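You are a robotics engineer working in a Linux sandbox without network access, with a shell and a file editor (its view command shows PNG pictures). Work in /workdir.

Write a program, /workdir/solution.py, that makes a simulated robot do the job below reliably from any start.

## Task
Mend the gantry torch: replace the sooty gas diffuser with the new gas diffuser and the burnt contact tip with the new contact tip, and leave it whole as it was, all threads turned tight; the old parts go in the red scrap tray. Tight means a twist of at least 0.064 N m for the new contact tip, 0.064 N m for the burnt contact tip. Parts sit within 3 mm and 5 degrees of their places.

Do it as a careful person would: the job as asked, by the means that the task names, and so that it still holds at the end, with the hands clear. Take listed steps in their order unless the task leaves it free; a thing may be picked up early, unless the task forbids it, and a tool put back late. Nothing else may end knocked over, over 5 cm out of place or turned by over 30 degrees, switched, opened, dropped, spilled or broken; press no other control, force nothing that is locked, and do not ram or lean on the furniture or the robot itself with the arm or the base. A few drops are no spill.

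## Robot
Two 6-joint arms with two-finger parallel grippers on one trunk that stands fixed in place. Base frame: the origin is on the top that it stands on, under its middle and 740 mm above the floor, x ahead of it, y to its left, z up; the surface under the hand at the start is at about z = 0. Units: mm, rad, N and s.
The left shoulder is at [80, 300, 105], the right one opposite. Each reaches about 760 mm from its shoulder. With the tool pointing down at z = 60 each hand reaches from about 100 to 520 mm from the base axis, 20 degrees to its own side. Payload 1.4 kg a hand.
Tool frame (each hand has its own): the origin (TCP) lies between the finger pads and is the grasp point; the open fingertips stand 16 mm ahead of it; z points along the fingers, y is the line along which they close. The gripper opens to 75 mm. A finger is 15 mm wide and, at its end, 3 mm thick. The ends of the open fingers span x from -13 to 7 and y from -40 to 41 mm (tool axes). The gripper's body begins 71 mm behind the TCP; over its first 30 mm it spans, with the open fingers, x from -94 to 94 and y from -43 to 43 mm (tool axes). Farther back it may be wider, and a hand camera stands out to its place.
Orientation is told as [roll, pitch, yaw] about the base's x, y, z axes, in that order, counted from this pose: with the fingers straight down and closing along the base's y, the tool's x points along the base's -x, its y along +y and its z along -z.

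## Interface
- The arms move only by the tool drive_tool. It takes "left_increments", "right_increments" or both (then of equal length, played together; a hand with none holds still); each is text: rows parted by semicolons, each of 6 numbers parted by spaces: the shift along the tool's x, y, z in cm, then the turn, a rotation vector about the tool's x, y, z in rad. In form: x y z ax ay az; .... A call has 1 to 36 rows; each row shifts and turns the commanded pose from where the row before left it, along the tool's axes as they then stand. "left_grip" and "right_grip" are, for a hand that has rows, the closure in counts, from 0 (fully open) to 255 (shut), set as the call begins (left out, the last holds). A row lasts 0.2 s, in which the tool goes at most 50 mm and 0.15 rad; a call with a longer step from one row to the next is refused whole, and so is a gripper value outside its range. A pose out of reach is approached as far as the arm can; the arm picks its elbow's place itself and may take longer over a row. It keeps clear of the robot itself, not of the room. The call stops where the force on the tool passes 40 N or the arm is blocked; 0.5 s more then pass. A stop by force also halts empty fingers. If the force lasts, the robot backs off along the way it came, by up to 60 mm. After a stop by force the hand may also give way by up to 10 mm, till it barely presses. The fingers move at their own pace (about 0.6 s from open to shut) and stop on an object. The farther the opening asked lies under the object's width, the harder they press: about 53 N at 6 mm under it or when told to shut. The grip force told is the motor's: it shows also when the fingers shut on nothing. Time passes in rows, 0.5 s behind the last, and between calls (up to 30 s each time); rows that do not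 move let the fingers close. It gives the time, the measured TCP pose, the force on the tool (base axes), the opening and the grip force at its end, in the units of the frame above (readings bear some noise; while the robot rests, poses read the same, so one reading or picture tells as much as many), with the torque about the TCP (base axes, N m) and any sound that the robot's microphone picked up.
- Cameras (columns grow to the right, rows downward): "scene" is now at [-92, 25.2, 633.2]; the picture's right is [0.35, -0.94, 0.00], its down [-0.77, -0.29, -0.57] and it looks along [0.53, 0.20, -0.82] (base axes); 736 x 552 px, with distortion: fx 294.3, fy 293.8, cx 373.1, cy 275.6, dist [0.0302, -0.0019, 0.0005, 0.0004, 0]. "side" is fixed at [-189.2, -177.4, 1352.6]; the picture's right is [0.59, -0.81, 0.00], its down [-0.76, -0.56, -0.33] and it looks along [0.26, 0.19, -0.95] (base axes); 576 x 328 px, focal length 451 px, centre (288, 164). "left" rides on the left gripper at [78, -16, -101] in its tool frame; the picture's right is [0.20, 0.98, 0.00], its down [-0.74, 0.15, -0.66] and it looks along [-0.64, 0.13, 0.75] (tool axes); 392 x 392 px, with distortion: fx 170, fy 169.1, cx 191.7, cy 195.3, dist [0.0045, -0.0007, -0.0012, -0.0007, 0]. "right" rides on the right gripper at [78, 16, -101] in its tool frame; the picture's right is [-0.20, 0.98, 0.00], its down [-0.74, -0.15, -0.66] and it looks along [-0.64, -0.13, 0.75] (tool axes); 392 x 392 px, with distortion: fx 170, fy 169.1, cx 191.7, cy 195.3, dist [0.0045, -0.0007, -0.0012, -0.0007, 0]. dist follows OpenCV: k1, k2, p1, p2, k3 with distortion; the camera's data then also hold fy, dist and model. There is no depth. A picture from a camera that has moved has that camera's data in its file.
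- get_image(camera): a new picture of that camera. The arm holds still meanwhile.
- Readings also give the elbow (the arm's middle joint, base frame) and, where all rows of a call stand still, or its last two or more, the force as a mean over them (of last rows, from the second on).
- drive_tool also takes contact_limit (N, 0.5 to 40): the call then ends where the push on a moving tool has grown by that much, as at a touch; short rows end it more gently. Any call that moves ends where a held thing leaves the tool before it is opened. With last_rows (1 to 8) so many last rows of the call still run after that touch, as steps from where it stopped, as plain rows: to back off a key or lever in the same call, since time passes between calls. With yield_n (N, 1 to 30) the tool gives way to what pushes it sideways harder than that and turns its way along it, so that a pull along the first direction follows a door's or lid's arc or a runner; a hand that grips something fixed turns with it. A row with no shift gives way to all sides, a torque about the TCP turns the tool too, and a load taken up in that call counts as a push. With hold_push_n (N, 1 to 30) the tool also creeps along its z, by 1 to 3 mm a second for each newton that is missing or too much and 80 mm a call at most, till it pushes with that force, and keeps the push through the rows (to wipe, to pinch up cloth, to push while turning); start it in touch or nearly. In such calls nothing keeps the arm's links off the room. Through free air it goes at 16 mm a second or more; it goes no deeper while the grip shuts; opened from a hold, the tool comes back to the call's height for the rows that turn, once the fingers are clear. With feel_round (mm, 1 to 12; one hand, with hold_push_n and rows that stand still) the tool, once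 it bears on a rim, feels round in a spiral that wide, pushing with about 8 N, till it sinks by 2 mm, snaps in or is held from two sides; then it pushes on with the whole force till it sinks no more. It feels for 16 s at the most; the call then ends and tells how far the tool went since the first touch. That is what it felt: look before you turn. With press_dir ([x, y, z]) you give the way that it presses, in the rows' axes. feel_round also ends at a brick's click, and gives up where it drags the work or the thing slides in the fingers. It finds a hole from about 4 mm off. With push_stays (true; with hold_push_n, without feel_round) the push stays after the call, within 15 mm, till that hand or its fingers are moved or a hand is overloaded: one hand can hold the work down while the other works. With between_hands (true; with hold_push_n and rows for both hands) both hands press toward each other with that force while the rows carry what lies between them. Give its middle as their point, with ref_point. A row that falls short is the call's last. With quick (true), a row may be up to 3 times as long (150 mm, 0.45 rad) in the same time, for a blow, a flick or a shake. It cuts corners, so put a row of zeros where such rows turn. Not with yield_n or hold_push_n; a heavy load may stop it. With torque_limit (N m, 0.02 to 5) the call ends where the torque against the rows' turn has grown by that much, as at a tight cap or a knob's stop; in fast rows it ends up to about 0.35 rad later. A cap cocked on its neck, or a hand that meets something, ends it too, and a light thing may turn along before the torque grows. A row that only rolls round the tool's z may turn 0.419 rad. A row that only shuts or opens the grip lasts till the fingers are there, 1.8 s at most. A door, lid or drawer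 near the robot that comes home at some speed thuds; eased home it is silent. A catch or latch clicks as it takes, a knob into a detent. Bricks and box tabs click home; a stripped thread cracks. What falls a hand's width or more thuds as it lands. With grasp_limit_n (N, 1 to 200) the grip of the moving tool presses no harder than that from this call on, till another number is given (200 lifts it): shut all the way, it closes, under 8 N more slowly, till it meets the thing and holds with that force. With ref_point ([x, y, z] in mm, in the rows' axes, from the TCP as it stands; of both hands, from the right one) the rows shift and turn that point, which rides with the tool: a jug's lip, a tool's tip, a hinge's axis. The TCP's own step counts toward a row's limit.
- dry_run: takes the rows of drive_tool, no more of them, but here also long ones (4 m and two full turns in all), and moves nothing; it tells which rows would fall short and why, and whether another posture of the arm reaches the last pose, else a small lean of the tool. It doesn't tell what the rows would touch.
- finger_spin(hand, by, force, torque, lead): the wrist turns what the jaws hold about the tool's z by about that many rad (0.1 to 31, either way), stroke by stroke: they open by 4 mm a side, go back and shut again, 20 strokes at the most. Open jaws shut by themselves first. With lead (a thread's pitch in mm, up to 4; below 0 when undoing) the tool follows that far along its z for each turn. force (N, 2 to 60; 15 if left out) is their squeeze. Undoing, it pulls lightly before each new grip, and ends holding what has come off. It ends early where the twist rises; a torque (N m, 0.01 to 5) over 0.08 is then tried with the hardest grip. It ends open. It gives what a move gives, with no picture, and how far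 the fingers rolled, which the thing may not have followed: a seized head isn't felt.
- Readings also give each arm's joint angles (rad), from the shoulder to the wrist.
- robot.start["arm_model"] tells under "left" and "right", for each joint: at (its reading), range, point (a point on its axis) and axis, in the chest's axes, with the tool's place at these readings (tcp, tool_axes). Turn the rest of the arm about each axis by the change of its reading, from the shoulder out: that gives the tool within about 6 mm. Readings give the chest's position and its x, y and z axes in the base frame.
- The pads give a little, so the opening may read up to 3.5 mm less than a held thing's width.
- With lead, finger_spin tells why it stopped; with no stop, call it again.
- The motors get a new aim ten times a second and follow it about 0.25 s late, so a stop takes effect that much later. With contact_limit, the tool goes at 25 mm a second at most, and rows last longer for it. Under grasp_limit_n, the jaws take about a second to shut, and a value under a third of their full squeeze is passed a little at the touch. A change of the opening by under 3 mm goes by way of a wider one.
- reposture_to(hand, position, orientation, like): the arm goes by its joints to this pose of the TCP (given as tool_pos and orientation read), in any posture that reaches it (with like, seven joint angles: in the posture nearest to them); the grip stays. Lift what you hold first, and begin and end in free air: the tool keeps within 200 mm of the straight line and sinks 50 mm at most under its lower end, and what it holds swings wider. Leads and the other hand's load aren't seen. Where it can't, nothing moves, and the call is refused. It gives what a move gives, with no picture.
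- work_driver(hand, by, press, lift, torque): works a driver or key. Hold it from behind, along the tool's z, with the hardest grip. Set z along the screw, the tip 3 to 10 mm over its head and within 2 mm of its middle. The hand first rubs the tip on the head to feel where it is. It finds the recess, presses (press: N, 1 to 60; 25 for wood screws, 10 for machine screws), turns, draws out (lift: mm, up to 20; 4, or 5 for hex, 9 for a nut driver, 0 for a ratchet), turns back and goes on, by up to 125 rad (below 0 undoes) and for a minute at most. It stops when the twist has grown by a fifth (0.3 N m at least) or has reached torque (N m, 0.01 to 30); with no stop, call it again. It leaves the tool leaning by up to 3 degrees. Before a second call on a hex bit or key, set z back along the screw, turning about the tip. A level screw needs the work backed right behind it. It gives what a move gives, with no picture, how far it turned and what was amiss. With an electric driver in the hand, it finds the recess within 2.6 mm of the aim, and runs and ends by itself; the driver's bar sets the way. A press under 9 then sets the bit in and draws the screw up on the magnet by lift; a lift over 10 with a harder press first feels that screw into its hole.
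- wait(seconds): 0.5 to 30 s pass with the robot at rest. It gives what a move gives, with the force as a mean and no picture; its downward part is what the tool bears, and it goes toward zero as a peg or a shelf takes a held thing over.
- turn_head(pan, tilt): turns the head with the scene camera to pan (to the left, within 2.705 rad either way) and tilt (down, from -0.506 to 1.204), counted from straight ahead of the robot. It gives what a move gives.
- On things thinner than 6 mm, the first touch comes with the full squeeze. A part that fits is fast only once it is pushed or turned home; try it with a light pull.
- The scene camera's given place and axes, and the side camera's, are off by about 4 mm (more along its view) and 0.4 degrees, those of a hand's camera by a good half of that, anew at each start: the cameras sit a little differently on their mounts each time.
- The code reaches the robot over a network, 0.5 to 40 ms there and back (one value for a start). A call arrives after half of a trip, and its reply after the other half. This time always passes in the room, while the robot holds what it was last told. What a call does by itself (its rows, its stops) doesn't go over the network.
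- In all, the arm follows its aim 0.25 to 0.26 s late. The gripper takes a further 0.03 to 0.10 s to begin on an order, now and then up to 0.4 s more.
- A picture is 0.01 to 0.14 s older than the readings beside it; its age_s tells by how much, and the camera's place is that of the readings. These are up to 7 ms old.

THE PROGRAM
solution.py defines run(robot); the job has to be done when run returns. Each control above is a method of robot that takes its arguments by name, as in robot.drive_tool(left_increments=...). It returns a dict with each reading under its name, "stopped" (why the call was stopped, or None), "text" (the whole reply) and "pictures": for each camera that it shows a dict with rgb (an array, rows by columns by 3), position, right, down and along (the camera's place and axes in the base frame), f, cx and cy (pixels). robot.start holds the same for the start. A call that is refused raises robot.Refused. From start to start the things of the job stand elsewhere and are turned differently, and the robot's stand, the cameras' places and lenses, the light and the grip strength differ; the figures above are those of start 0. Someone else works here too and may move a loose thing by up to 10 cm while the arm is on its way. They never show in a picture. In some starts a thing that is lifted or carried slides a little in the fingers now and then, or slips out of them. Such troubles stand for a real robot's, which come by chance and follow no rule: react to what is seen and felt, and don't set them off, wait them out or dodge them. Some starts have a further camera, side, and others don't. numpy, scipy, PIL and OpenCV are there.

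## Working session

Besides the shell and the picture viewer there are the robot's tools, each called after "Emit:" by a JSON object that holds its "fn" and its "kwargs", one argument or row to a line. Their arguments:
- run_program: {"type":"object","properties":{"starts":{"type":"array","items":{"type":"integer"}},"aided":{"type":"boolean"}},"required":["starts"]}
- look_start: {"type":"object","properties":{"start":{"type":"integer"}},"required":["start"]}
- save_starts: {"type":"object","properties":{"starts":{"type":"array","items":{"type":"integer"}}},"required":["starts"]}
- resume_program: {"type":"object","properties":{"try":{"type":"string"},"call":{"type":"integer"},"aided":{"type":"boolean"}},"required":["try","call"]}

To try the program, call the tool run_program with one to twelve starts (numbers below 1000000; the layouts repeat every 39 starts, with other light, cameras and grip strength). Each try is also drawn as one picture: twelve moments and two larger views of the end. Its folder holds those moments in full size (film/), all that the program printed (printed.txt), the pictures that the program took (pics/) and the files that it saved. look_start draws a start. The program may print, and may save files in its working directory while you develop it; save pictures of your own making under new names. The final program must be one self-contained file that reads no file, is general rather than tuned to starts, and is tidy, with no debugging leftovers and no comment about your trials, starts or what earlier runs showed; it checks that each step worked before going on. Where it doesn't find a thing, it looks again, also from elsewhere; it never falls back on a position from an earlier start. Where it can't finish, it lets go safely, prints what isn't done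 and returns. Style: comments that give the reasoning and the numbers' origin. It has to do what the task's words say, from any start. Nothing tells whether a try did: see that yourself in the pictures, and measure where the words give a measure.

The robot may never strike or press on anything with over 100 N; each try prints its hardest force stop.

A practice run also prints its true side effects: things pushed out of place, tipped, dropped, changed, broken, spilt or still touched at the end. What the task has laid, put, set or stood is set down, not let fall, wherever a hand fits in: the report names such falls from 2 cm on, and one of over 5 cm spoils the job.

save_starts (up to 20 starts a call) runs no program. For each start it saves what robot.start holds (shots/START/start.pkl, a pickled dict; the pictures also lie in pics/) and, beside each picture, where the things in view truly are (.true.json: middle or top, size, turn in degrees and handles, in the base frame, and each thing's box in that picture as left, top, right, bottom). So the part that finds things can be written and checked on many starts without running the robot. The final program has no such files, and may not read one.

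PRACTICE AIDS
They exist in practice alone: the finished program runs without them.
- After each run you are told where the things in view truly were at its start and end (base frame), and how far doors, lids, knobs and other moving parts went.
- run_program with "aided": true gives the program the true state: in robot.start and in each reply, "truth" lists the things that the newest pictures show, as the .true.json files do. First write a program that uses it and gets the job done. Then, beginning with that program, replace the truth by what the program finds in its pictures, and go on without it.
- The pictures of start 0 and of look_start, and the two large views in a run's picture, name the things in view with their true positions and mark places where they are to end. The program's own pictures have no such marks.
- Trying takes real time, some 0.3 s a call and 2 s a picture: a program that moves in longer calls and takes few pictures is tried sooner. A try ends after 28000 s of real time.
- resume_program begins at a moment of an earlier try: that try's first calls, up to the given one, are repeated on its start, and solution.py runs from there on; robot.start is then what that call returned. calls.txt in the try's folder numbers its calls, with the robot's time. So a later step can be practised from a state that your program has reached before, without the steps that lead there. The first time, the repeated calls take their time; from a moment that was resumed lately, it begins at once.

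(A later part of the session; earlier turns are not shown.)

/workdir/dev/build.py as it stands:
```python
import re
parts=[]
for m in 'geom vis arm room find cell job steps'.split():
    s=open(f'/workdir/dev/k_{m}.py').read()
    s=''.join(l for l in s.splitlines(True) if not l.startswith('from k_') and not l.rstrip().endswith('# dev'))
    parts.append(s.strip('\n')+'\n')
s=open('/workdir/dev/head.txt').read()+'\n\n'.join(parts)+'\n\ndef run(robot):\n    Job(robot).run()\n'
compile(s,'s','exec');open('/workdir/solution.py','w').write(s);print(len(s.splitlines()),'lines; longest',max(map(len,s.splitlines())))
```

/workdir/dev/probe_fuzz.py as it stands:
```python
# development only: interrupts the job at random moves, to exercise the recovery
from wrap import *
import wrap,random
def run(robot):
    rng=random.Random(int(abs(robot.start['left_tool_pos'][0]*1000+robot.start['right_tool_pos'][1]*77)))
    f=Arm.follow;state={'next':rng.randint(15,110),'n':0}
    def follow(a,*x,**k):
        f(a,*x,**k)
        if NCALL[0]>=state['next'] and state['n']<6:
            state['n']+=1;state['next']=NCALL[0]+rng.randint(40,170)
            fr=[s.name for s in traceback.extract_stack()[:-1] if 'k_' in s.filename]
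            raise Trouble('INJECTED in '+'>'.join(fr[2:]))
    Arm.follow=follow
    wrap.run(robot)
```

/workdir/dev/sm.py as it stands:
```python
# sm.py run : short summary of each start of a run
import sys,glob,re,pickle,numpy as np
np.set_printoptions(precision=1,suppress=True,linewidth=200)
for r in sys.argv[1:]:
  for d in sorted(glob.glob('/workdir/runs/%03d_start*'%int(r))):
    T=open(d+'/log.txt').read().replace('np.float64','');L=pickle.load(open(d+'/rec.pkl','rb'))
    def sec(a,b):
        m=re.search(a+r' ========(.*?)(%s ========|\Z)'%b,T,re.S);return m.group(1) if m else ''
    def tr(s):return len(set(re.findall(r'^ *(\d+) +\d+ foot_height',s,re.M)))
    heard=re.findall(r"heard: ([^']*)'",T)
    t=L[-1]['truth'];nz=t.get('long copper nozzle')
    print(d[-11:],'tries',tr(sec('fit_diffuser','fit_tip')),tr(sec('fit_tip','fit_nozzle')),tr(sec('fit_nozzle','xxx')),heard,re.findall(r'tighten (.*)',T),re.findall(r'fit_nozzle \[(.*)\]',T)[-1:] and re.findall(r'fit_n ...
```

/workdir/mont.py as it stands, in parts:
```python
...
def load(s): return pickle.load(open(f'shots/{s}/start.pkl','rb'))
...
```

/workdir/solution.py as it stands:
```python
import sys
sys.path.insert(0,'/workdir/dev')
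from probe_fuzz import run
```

Emit:
{"fn": "run_program", "kwargs": {
  "starts": [324,326,329,333,337,340],
  "aided": true
}}

```text
start 324: the program ran to its end; ended at 1352 s after 623 calls; force stops 0; side effects: none; picture: runs/065_start324/film.png
truly, at the start (base frame, mm): new gas diffuser middle [91.0, -148.0, 10.0], turned 175.0 degrees; new contact tip middle [176.0, -408.0, 23.0], turned 4.0 degrees; long copper nozzle middle [230.0, -140.0, 103.0], turned -90.0 degrees; scrap top [220.0, 160.0, 4.0], turned -90.0 degrees; leaflet middle [459.0, -160.0, 133.0], turned -85.0 degrees; red scrap tray middle [220.0, 160.0, 16.0], turned -90.0 degrees
truly, at the end (base frame, mm): new gas diffuser middle [230.0, -140.0, 89.0], turned 89.0 degrees; new contact tip middle [230.0, -140.0, 117.0], turned 61.0 degrees; long copper nozzle middle [230.0, -140.0, 103.0], turned -91.0 degrees; sooty gas diffuser middle [223.0, 191.0, 14.0], turned -109.0 degrees; burnt contact tip middle [226.0, 131.0, 27.0], turned 15.0 degrees; scrap top [220.0, 160.0, 4.0], turned -90.0 degrees; red scrap tray middle [220.0, 160.0, 16.0], turned -90.0 degrees; leaflet middle [459.0, -160.0, 133.0], turned -85.0 degrees
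Trouble in the step 'find the torch, the tray and the new parts': INJECTED in prepare>search>park
Trouble in the step 'put the burnt contact tip in the scrap tray': INJECTED in <lambda>>scrap>unscrew>move
Trouble in the step 'put the sooty gas diffuser in the scrap tray': INJECTED in <lambda>>scrap>take_off>grip_on_torch>move
Trouble in the step 'screw the new contact tip in tight': INJECTED in fit_tip>tighten>swing_back>move
Trouble in the step 'put the nozzle back on': INJECTED in fit_nozzle>slide_on>tries>settle
The torch is mended.
calls 623 pics 82 time 1351.5 cpu 30

start 326: the program ran to its end; ended at 1534 s after 745 calls; force stops 0; side effects: none; picture: runs/065_start326/film.png
truly, at the start (base frame, mm): new gas diffuser middle [251.0, -267.0, 10.0], turned -85.0 degrees; new contact tip middle [126.0, -146.0, 23.0], turned 2.0 degrees; long copper nozzle middle [280.0, -40.0, 103.0], turned -90.0 degrees; scrap top [270.0, 260.0, 4.0], turned -90.0 degrees; red scrap tray middle [270.0, 260.0, 16.0], turned -90.0 degrees; leaflet middle [494.0, -65.0, 133.0], turned -105.0 degrees
truly, at the end (base frame, mm): new gas diffuser middle [280.0, -40.0, 89.0], turned -98.0 degrees; new contact tip middle [280.0, -40.0, 117.0], turned 4.0 degrees; long copper nozzle middle [279.0, -41.0, 103.0], turned -90.0 degrees; sooty gas diffuser middle [272.0, 291.0, 14.0], turned -77.0 degrees; burnt contact tip middle [270.0, 232.0, 27.0], turned 120.0 degrees; scrap top [270.0, 260.0, 4.0], turned -90.0 degrees; red scrap tray middle [270.0, 260.0, 16.0], turned -90.0 degrees; leaflet middle [494.0, -65.0, 133.0], turned -105.0 degrees
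Trouble in the step 'take the nozzle off': INJECTED in take_nozzle_off>take_off>grip_on_torch>settle
Trouble in the step 'put the burnt contact tip in the scrap tray': INJECTED in <lambda>>scrap>unscrew>move
Trouble in the step 'put the burnt contact tip in the scrap tray': INJECTED in <lambda>>scrap>unscrew>move
Trouble in the step 'screw the new contact tip in tight': INJECTED in fit_tip>tighten>swing_back>move
Trouble in the step 'screw the new contact tip in tight': INJECTED in fit_tip>tighten>grip_on_torch>settle
Trouble in the step 'screw the new contact tip in tight': INJECTED in fit_tip>tighten>grip_on_torch>move
The torch is mended.
calls 745 pics 63 time 1534.0 cpu 25

start 329: the program ran to its end; ended at 1075 s after 502 calls; force stops 0; side effects: none; picture: runs/065_start329/film.png
truly, at the start (base frame, mm): new gas diffuser middle [246.0, -266.0, 10.0], turned 17.0 degrees; new contact tip middle [245.0, -183.0, 23.0], turned -164.0 degrees; long copper nozzle middle [280.0, -90.0, 103.0], turned -90.0 degrees; scrap top [270.0, 210.0, 4.0], turned -90.0 degrees; red scrap tray middle [270.0, 210.0, 16.0], turned -90.0 degrees; leaflet middle [460.0, 33.0, 133.0], turned -94.0 degrees
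truly, at the end (base frame, mm): new gas diffuser middle [280.0, -90.0, 89.0], turned 3.0 degrees; new contact tip middle [280.0, -90.0, 117.0], turned 166.0 degrees; long copper nozzle middle [280.0, -91.0, 103.0], turned -88.0 degrees; sooty gas diffuser middle [272.0, 241.0, 14.0], turned -30.0 degrees; burnt contact tip middle [272.0, 179.0, 27.0], turned -134.0 degrees; scrap top [270.0, 211.0, 4.0], turned -90.0 degrees; red scrap tray middle [270.0, 211.0, 16.0], turned -90.0 degrees
Trouble in the step 'find the torch, the tray and the new parts': INJECTED in prepare>calibrate>vantage><genexpr>>travel
Trouble in the step 'put the burnt contact tip in the scrap tray': INJECTED in <lambda>>scrap>unscrew>swing_back>move
Trouble in the step 'screw the new contact tip in tight': INJECTED in fit_tip>fetch>pick_up>move
Trouble in the step 'screw the new contact tip in tight': INJECTED in fit_tip>tighten>grip_on_torch>move
Trouble in the step 'put the nozzle back on': INJECTED in fit_nozzle>fetch>pick_up>move
The torch is mended.
calls 502 pics 59 time 1074.5 cpu 22

start 333: the program ran to its end; ended at 1081 s after 524 calls; force stops 0; side effects: none; picture: runs/065_start333/film.png
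truly, at the start (base frame, mm): new gas diffuser middle [147.0, 83.0, 10.0], turned 8.0 degrees; new contact tip middle [347.0, -121.0, 23.0], turned 115.0 degrees; long copper nozzle middle [280.0, 10.0, 103.0], turned -90.0 degrees; scrap top [270.0, 310.0, 4.0], turned -90.0 degrees; red scrap tray middle [270.0, 310.0, 16.0], turned -90.0 degrees; leaflet middle [503.0, 37.0, 133.0], turned -83.0 degrees
truly, at the end (base frame, mm): new gas diffuser middle [280.0, 10.0, 89.0], turned 23.0 degrees; new contact tip middle [280.0, 10.0, 117.0], turned 135.0 degrees; long copper nozzle middle [280.0, 10.0, 103.0], turned -91.0 degrees; sooty gas diffuser middle [272.0, 281.0, 14.0], turned -32.0 degrees; burnt contact tip middle [268.0, 340.0, 27.0], turned 14.0 degrees; scrap top [270.0, 310.0, 4.0], turned -90.0 degrees; red scrap tray middle [270.0, 310.0, 16.0], turned -90.0 degrees
Trouble in the step 'put the burnt contact tip in the scrap tray': INJECTED in <lambda>>scrap>unscrew>move
Trouble in the step 'fit the new gas diffuser': INJECTED in fit_diffuser>locate>survey>park
Trouble in the step 'screw the new contact tip in tight': INJECTED in fit_tip>tighten>move
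Trouble in the step 'put the nozzle back on': INJECTED in fit_nozzle>fetch>park
The torch is mended.
calls 524 pics 52 time 1080.8 cpu 20

start 337: the program ran to its end; ended at 1215 s after 600 calls; force stops 0; side effects: none; picture: runs/065_start337/film.png
truly, at the start (base frame, mm): new gas diffuser middle [96.0, -139.0, 10.0], turned 133.0 degrees; new contact tip middle [278.0, -232.0, 23.0], turned 36.0 degrees; long copper nozzle middle [280.0, -140.0, 103.0], turned -90.0 degrees; scrap top [270.0, 160.0, 4.0], turned -90.0 degrees; leaflet middle [499.0, -192.0, 133.0], turned -93.0 degrees; red scrap tray middle [270.0, 160.0, 16.0], turned -90.0 degrees
truly, at the end (base frame, mm): new gas diffuser middle [280.0, -140.0, 89.0], turned 150.0 degrees; long copper nozzle middle [280.0, -140.0, 103.0], turned -90.0 degrees; sooty gas diffuser middle [271.0, 189.0, 14.0], turned -30.0 degrees; burnt contact tip middle [274.0, 128.0, 27.0], turned 0.0 degrees; scrap top [271.0, 160.0, 4.0], turned -90.0 degrees; red scrap tray middle [271.0, 160.0, 16.0], turned -90.0 degrees; leaflet middle [499.0, -192.0, 133.0], turned -93.0 degrees
Trouble in the step 'put the burnt contact tip in the scrap tray': INJECTED in <lambda>>scrap>unscrew>swing_back>move
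Trouble in the step 'put the burnt contact tip in the scrap tray': INJECTED in <lambda>>scrap>unscrew>grip_on_torch>move
Trouble in the step 'fit the new gas diffuser': INJECTED in fit_diffuser>slide_on>tries>settle
Trouble in the step 'screw the new contact tip in tight': INJECTED in fit_tip>tighten>twist_at>move
Trouble in the step 'screw the new contact tip in tight': INJECTED in fit_tip>tighten>twist_at>move
Trouble in the step 'screw the new contact tip in tight': INJECTED in fit_tip>tighten>twist_at>move
The torch is mended.
calls 600 pics 63 time 1214.4 cpu 24

start 340: the program ran to its end; ended at 1478 s after 992 calls; force stops 0; side effects: none; picture: runs/065_start340/film.png
truly, at the start (base frame, mm): new gas diffuser middle [212.0, -221.0, 10.0], turned 74.0 degrees; new contact tip middle [151.0, -186.0, 23.0], turned -91.0 degrees; long copper nozzle middle [280.0, -140.0, 103.0], turned -90.0 degrees; burnt contact tip middle [280.0, -140.0, 117.0], turned -90.0 degrees; scrap top [270.0, 160.0, 4.0], turned -90.0 degrees; red scrap tray middle [270.0, 160.0, 16.0], turned -90.0 degrees; leaflet middle [509.0, -9.0, 133.0], turned -88.0 degrees
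truly, at the end (base frame, mm): new gas diffuser middle [280.0, -140.0, 89.0], turned 89.0 degrees; long copper nozzle middle [281.0, -140.0, 104.0], turned -93.0 degrees; sooty gas diffuser middle [276.0, 187.0, 14.0], turned -32.0 degrees; burnt contact tip middle [271.0, 134.0, 27.0], turned 0.0 degrees; scrap top [270.0, 160.0, 4.0], turned -90.0 degrees; red scrap tray middle [270.0, 160.0, 16.0], turned -90.0 degrees
Trouble in the step 'put the burnt contact tip in the scrap tray': INJECTED in <lambda>>scrap>unscrew
Trouble in the step 'put the sooty gas diffuser in the scrap tray': INJECTED in <lambda>>scrap>set_down>let_go
Trouble in the step 'fit the new gas diffuser': INJECTED in fit_diffuser>fetch>lay_out>pick_up>approach>travel
Trouble in the step 'fit the new gas diffuser': INJECTED in fit_diffuser>fetch>lay_out>pick_up>approach>travel
Trouble in the step 'fit the new gas diffuser': INJECTED in fit_diffuser>fetch>pick_up>lift>move
Trouble in the step 'screw the new contact tip in tight': INJECTED in fit_tip>tighten>grip_on_torch>move
The torch is mended.
calls 992 pics 66 time 1477.8 cpu 57
```

```bash
cd /workdir/dev; cp solution_v4.py ../solution.py; python3 sm.py 65 | cut -c1-190; sed -n '/fit_diffuser ==/,/fit_tip ==/p' ../runs/065_start340/log.txt | cut -c1-170 | grep -v "sees \(scrap\|tip rack\|burnt\|sooty\|nozzle\|new contact\)" | awk '/dry:/{n++;next}{if(n)print "   dry x" n; n=0; print}'; python3 - <<'EOF'
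import pickle
for s in 337,340:
    L=pickle.load(open('/workdir/runs/065_start%d/rec.pkl'%s,'rb'))
    print(s,[(r['n'],r['truth']['new contact tip']) for r in L if 'new contact tip' in r['truth']][-1])
EOF
```

```text
65_start324 tries 2 1 2 ['pop', 'snap'] ['[0.02, 0.07, 0.2] friction 0.03'] -0.7 (-91.0, 0) ['INJECTED in prepare>search>park', 'INJECTED in <lambda>>scrap>unscrew>move', 'INJECTED in <lambd
65_start326 tries 3 1 2 ['pop', 'snap'] ['[0.2] friction 0.03'] -1.5 (-90.0, 2) ['INJECTED in take_nozzle_off>take_off>grip_on_torch>settle', 'INJECTED in <lambda>>scrap>unscrew>move', 'INJE
65_start329 tries 2 1 2 ['pop', 'snap'] ['[(0.2)] friction 0.04'] 0.2 (-88.0, 1) ['INJECTED in prepare>calibrate>vantage><genexpr>>travel', 'INJECTED in <lambda>>scrap>unscrew>swing_back>mov
65_start333 tries 2 1 3 ['pop', 'snap'] ['[0.23] friction 0.03'] -0.3 (-91.0, 0) ['INJECTED in <lambda>>scrap>unscrew>move', 'INJECTED in fit_diffuser>locate>survey>park', 'INJECTED in fit_t
65_start337 tries 2 1 2 ['pop', 'snap'] ['[0.03, 0.02, 0.21] friction 0.03'] -1.5 (-90.0, 1) ['INJECTED in <lambda>>scrap>unscrew>swing_back>move', 'INJECTED in <lambda>>scrap>unscrew>grip_o
65_start340 tries 4 1 7 ['pop', 'snap'] ['[0.21] friction 0.03'] 1.1 (-93.0, 2) ['INJECTED in <lambda>>scrap>unscrew', 'INJECTED in <lambda>>scrap>set_down>let_go', 'the new gas diffuser lie
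 221  480 fit_diffuser ========
 222  480 sees new gas diffuser [-67.9 -81.1  10. ] up fit1.03 err [ 0.1 -0.1  0. ]
 222  480 survey #24
 225  488 approach new gas diffuser cost12 op38 arc0 r [-70.2 -79.9  95.1] h-15 l0.28 o37.8
 226  488 sight_torch #25 True r [-69.8 -79.9  95.2] h-15 l0.28 o37.8 sd0.4
 226  488 sees new gas diffuser [-68.  -81.1  10. ] up fit1.03 err [-0.  -0.1  0. ]
 228  491 sight_torch #26 True r [-70.9 -79.4  45.6] h-14 l0.28 o37.8 sd0.5
 228  491 sees new gas diffuser [-152.1  -87.1   10. ] up fit0.95 err [-0.1 -1.1  0. ]
 228  491 TROUBLE the new gas diffuser lies otherwise than it seemed
   dry x46
 279  500 TROUBLE no hand gets at the new gas diffuser
   dry x42
 321  500 TROUBLE no hand gets at the new gas diffuser
 323  514 TROUBLE INJECTED in fit_diffuser>fetch>lay_out>pick_up>approach>travel
 323  514 recover ========
 326  520 fit_diffuser ========
 327  520 sees new gas diffuser [-151.   -86.7   10. ] up fit1.03 err [ 1.  -0.7  0. ]
 327  520 survey #27
   dry x48
 375  520 TROUBLE no hand gets at the new gas diffuser
   dry x44
 419  520 TROUBLE no hand gets at the new gas diffuser
 421  536 TROUBLE INJECTED in fit_diffuser>fetch>lay_out>pick_up>approach>travel
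 421  536 recover ========
 424  543 fit_diffuser ========
 425  543 sees new gas diffuser [-151.   -86.7   10. ] up fit1.03 err [ 1.  -0.7  0. ]
 425  543 survey #28
   dry x48
 473  543 TROUBLE no hand gets at the new gas diffuser
   dry x44
 517  543 TROUBLE no hand gets at the new gas diffuser
 519  560 approach new gas diffuser cost21 op38 arc0 r [-141.9  -92.2   69.9] h-29 l0.50 o37.8
 520  560 sight_torch #29 False r [-141.9  -92.2   69.9] h-29 l0.50 o37.8 sd1.6
 520  560 sees new gas diffuser [-153.3  -85.4   10. ] up fit1.03 err [-1.3  0.6  0. ]
 522  562 sight_torch #30 False r [-148.5  -87.8   42.9] h-29 l0.50 o37.8 sd1.9
 522  562 sees new gas diffuser [-153.4  -85.9   10. ] up fit1.03 err [-1.4  0.1  0. ]
 526  570 shut_on r [-151.3  -86.9   20.2] h-29 l0.50 o19.1 F[-0.5 -1.   0.4]
 527  572 lift r [-142.4  -89.9   69.3] h-30 l0.48 o19.1
 530  578 sight_torch #31 False r [-207.2   31.9   97.6] h-14 l0.50 o19.1 sd1.5 load err [ 0.4  0.4 -1.6]
 530  578 measure_load [-0.3 -0.3  1.5  0.1 -0.2  0. ] 32 -> err [ 0.1  0.2 -0.1]
 530  578 bring r [-207.2   31.9   97.6] h-14 l0.50 o19.1 goal [-206.8   35.9    0. ]
 532  583 let_go r [-201.8   34.3   18.7] h-15 l0.50 o19.1 foot [-204.5   34.7   -0. ] F[ 0.1 -0.7  3.1]
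 541  606 approach new gas diffuser cost12 op38 arc0 r [-203.2   30.7   96.6] h44 l0.29 o38.2
 542  606 sight_torch #32 True r [-203.2   30.7   97.3] h44 l0.29 o38.2 sd0.4
 542  606 sees new gas diffuser [-202.7   35.9   10. ] up fit1.03 err [2.3 0.9 0. ]
 544  608 sight_torch #33 True r [-204.3   32.8   45.3] h44 l0.28 o38.2 sd0.4
 544  608 sees new gas diffuser [-202.2   36.3   10. ] up fit1.03 err [2.8 1.3 0. ]
 552  622 shut_on r [-203.8   34.4   20.6] h45 l0.28 o19.5 F[0.1 1.6 0.7]
 553  625 TROUBLE INJECTED in fit_diffuser>fetch>pick_up>lift>move
 553  625 recover ========
 560  640 sight_torch #34 True r [  65.7 -112.    95.4] h0 l0.28 o19.5 sd0.4 load err [ 1.2 -1.  -0.2]
 560  640 measure_load [-0.1 -0.5 -0.1 -0.   0.   0. ] 31 -> err [ 1.1 -1.5 -0.2]
 560  640 bring r [  65.7 -112.    95.4] h0 l0.28 o19.5 goal [  68.2 -114.     0. ]
 562  645 let_go r [  66.  -114.4   20.6] h0 l0.29 o19.5 foot [  68.4 -114.8   -0. ] F[ 0.3 -1.   2.2]
 567  654 fit_diffuser ========
 568  654 sees new gas diffuser [  68.  -113.1   10. ] up fit1.03 err [-0.   0.9  0. ]
 568  654 survey #35
 571  660 approach new gas diffuser cost11 op38 arc0 r [  64.2 -110.4   94.8] h0 l0.28 o38.3
 572  660 sight_torch #36 True r [  64.4 -110.3   94.9] h0 l0.28 o38.3 sd0.3
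 572  660 sees new gas diffuser [  68.  -114.4   10. ] up fit1.03 err [ 0.  -0.4  0. ]
 574  663 sight_torch #37 True r [  65.4 -115.1   47.4] h0 l0.28 o38.3 sd0.4
 574  663 sees new gas diffuser [  68.4 -114.9   10. ] up fit1.03 err [ 0.4 -0.9  0. ]
 584  679 settle [-0.4 -1.8 -1. ] [-0.   1.   1.7] [-0.   1.   1.7] [ 0.2 -0.5  1.6] [-0.   0.5  1.3] [ 0.1 -0.3  1.2] [ 0.1 -0.8  1.2] [-0.3 -0.8  0.9] [-0.4 -0.3  0.9]
 585  681 shut_on r [  65.8 -115.1   19.6] h0 l0.28 o18.9 F[-0.8 -0.8  0.3]
 586  684 lift r [  68.3 -116.9   94.9] h0 l0.28 o18.9
 589  687 sight_torch #38 True r [  0.4   0.4 149.1] h29 l0.29 o18.9 sd0.2 load err [ 1.7  0.8 -1.5]
 589  687 measure_load [-0.1 -0.4  0.9 -0.   0.   0. ] 24 -> err [ 1.8  0.3 -0.6]
 589  687 bring r [  0.4   0.4 149.1] h29 l0.29 o18.9 goal [ 0.  0. 79.]
 591  689 sight_torch #39 True r [ -1.4  -0.3 130.7] h30 l0.27 o18.9 sd0.2 load err [ 2.   0.6 -0. ]
 595  696 foot_height [ -0.2  -0.8 101. ] F[ 1.5 -0.7  8.3]
 595  696 foot_height [ -0.2  -0.8 101. ] F[ 1.5 -0.7  8.3]
 595  696 foot_height [ -0.2  -0.8 101. ] F[ 1.5 -0.7  8.3]
 599  703 foot_height [ -0.4  -0.8 100.8] F[0.2 0.6 6.2]
 599  703 foot_height [ -0.4  -0.8 100.8] F[0.2 0.6 6.2]
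 599  703 foot_height [ -0.6  -0.9 101. ] F[0.2 0.6 6.2]
 602  708 foot_height [ 1.   0.4 92.3] F[ 0.1 -0.1 -1.6]
 602  708 foot_height [ 1.   0.4 92.3] F[ 0.1 -0.1 -1.6]
 603  711 foot_height [ 0.5  0.5 78.9] F[0.2 0.3 3. ]
 603  711 let_go r [-1.7 -0.3 97.5] h30 l0.27 o19.2 foot [ 0.5  0.5 78.9] F[0.2 0.3 3. ]
 607  716 sight_torch #40 True r [ -0.7  -2.8 148.8] h29 l0.26 o33.3 sd0.2
 607  716 check_on_torch 0.66
 607  716 fit_tip ========
337 (600, (array([  0.,   0., 117.]), 55.0, 0))
340 (992, (array([  0.,   0., 117.]), -85.0, 0))
```

```bash
cd /workdir/dev && python3 build.py && cp ../solution.py solution_v5.py && wc -l ../solution.py && python3 -c "
import sys; sys.path.insert(0,'/workdir'); import solution; print('ok')" && (python3 -m pyflakes ../solution.py || true) && grep -n -i -E "trial|start [0-9]|earlier run|# dev|truth|open\(|pickle|imwrite|debug" ../solution.py
```

```text
2266 lines; longest 126
2266 ../solution.py
ok
python3.13: No module named pyflakes
```

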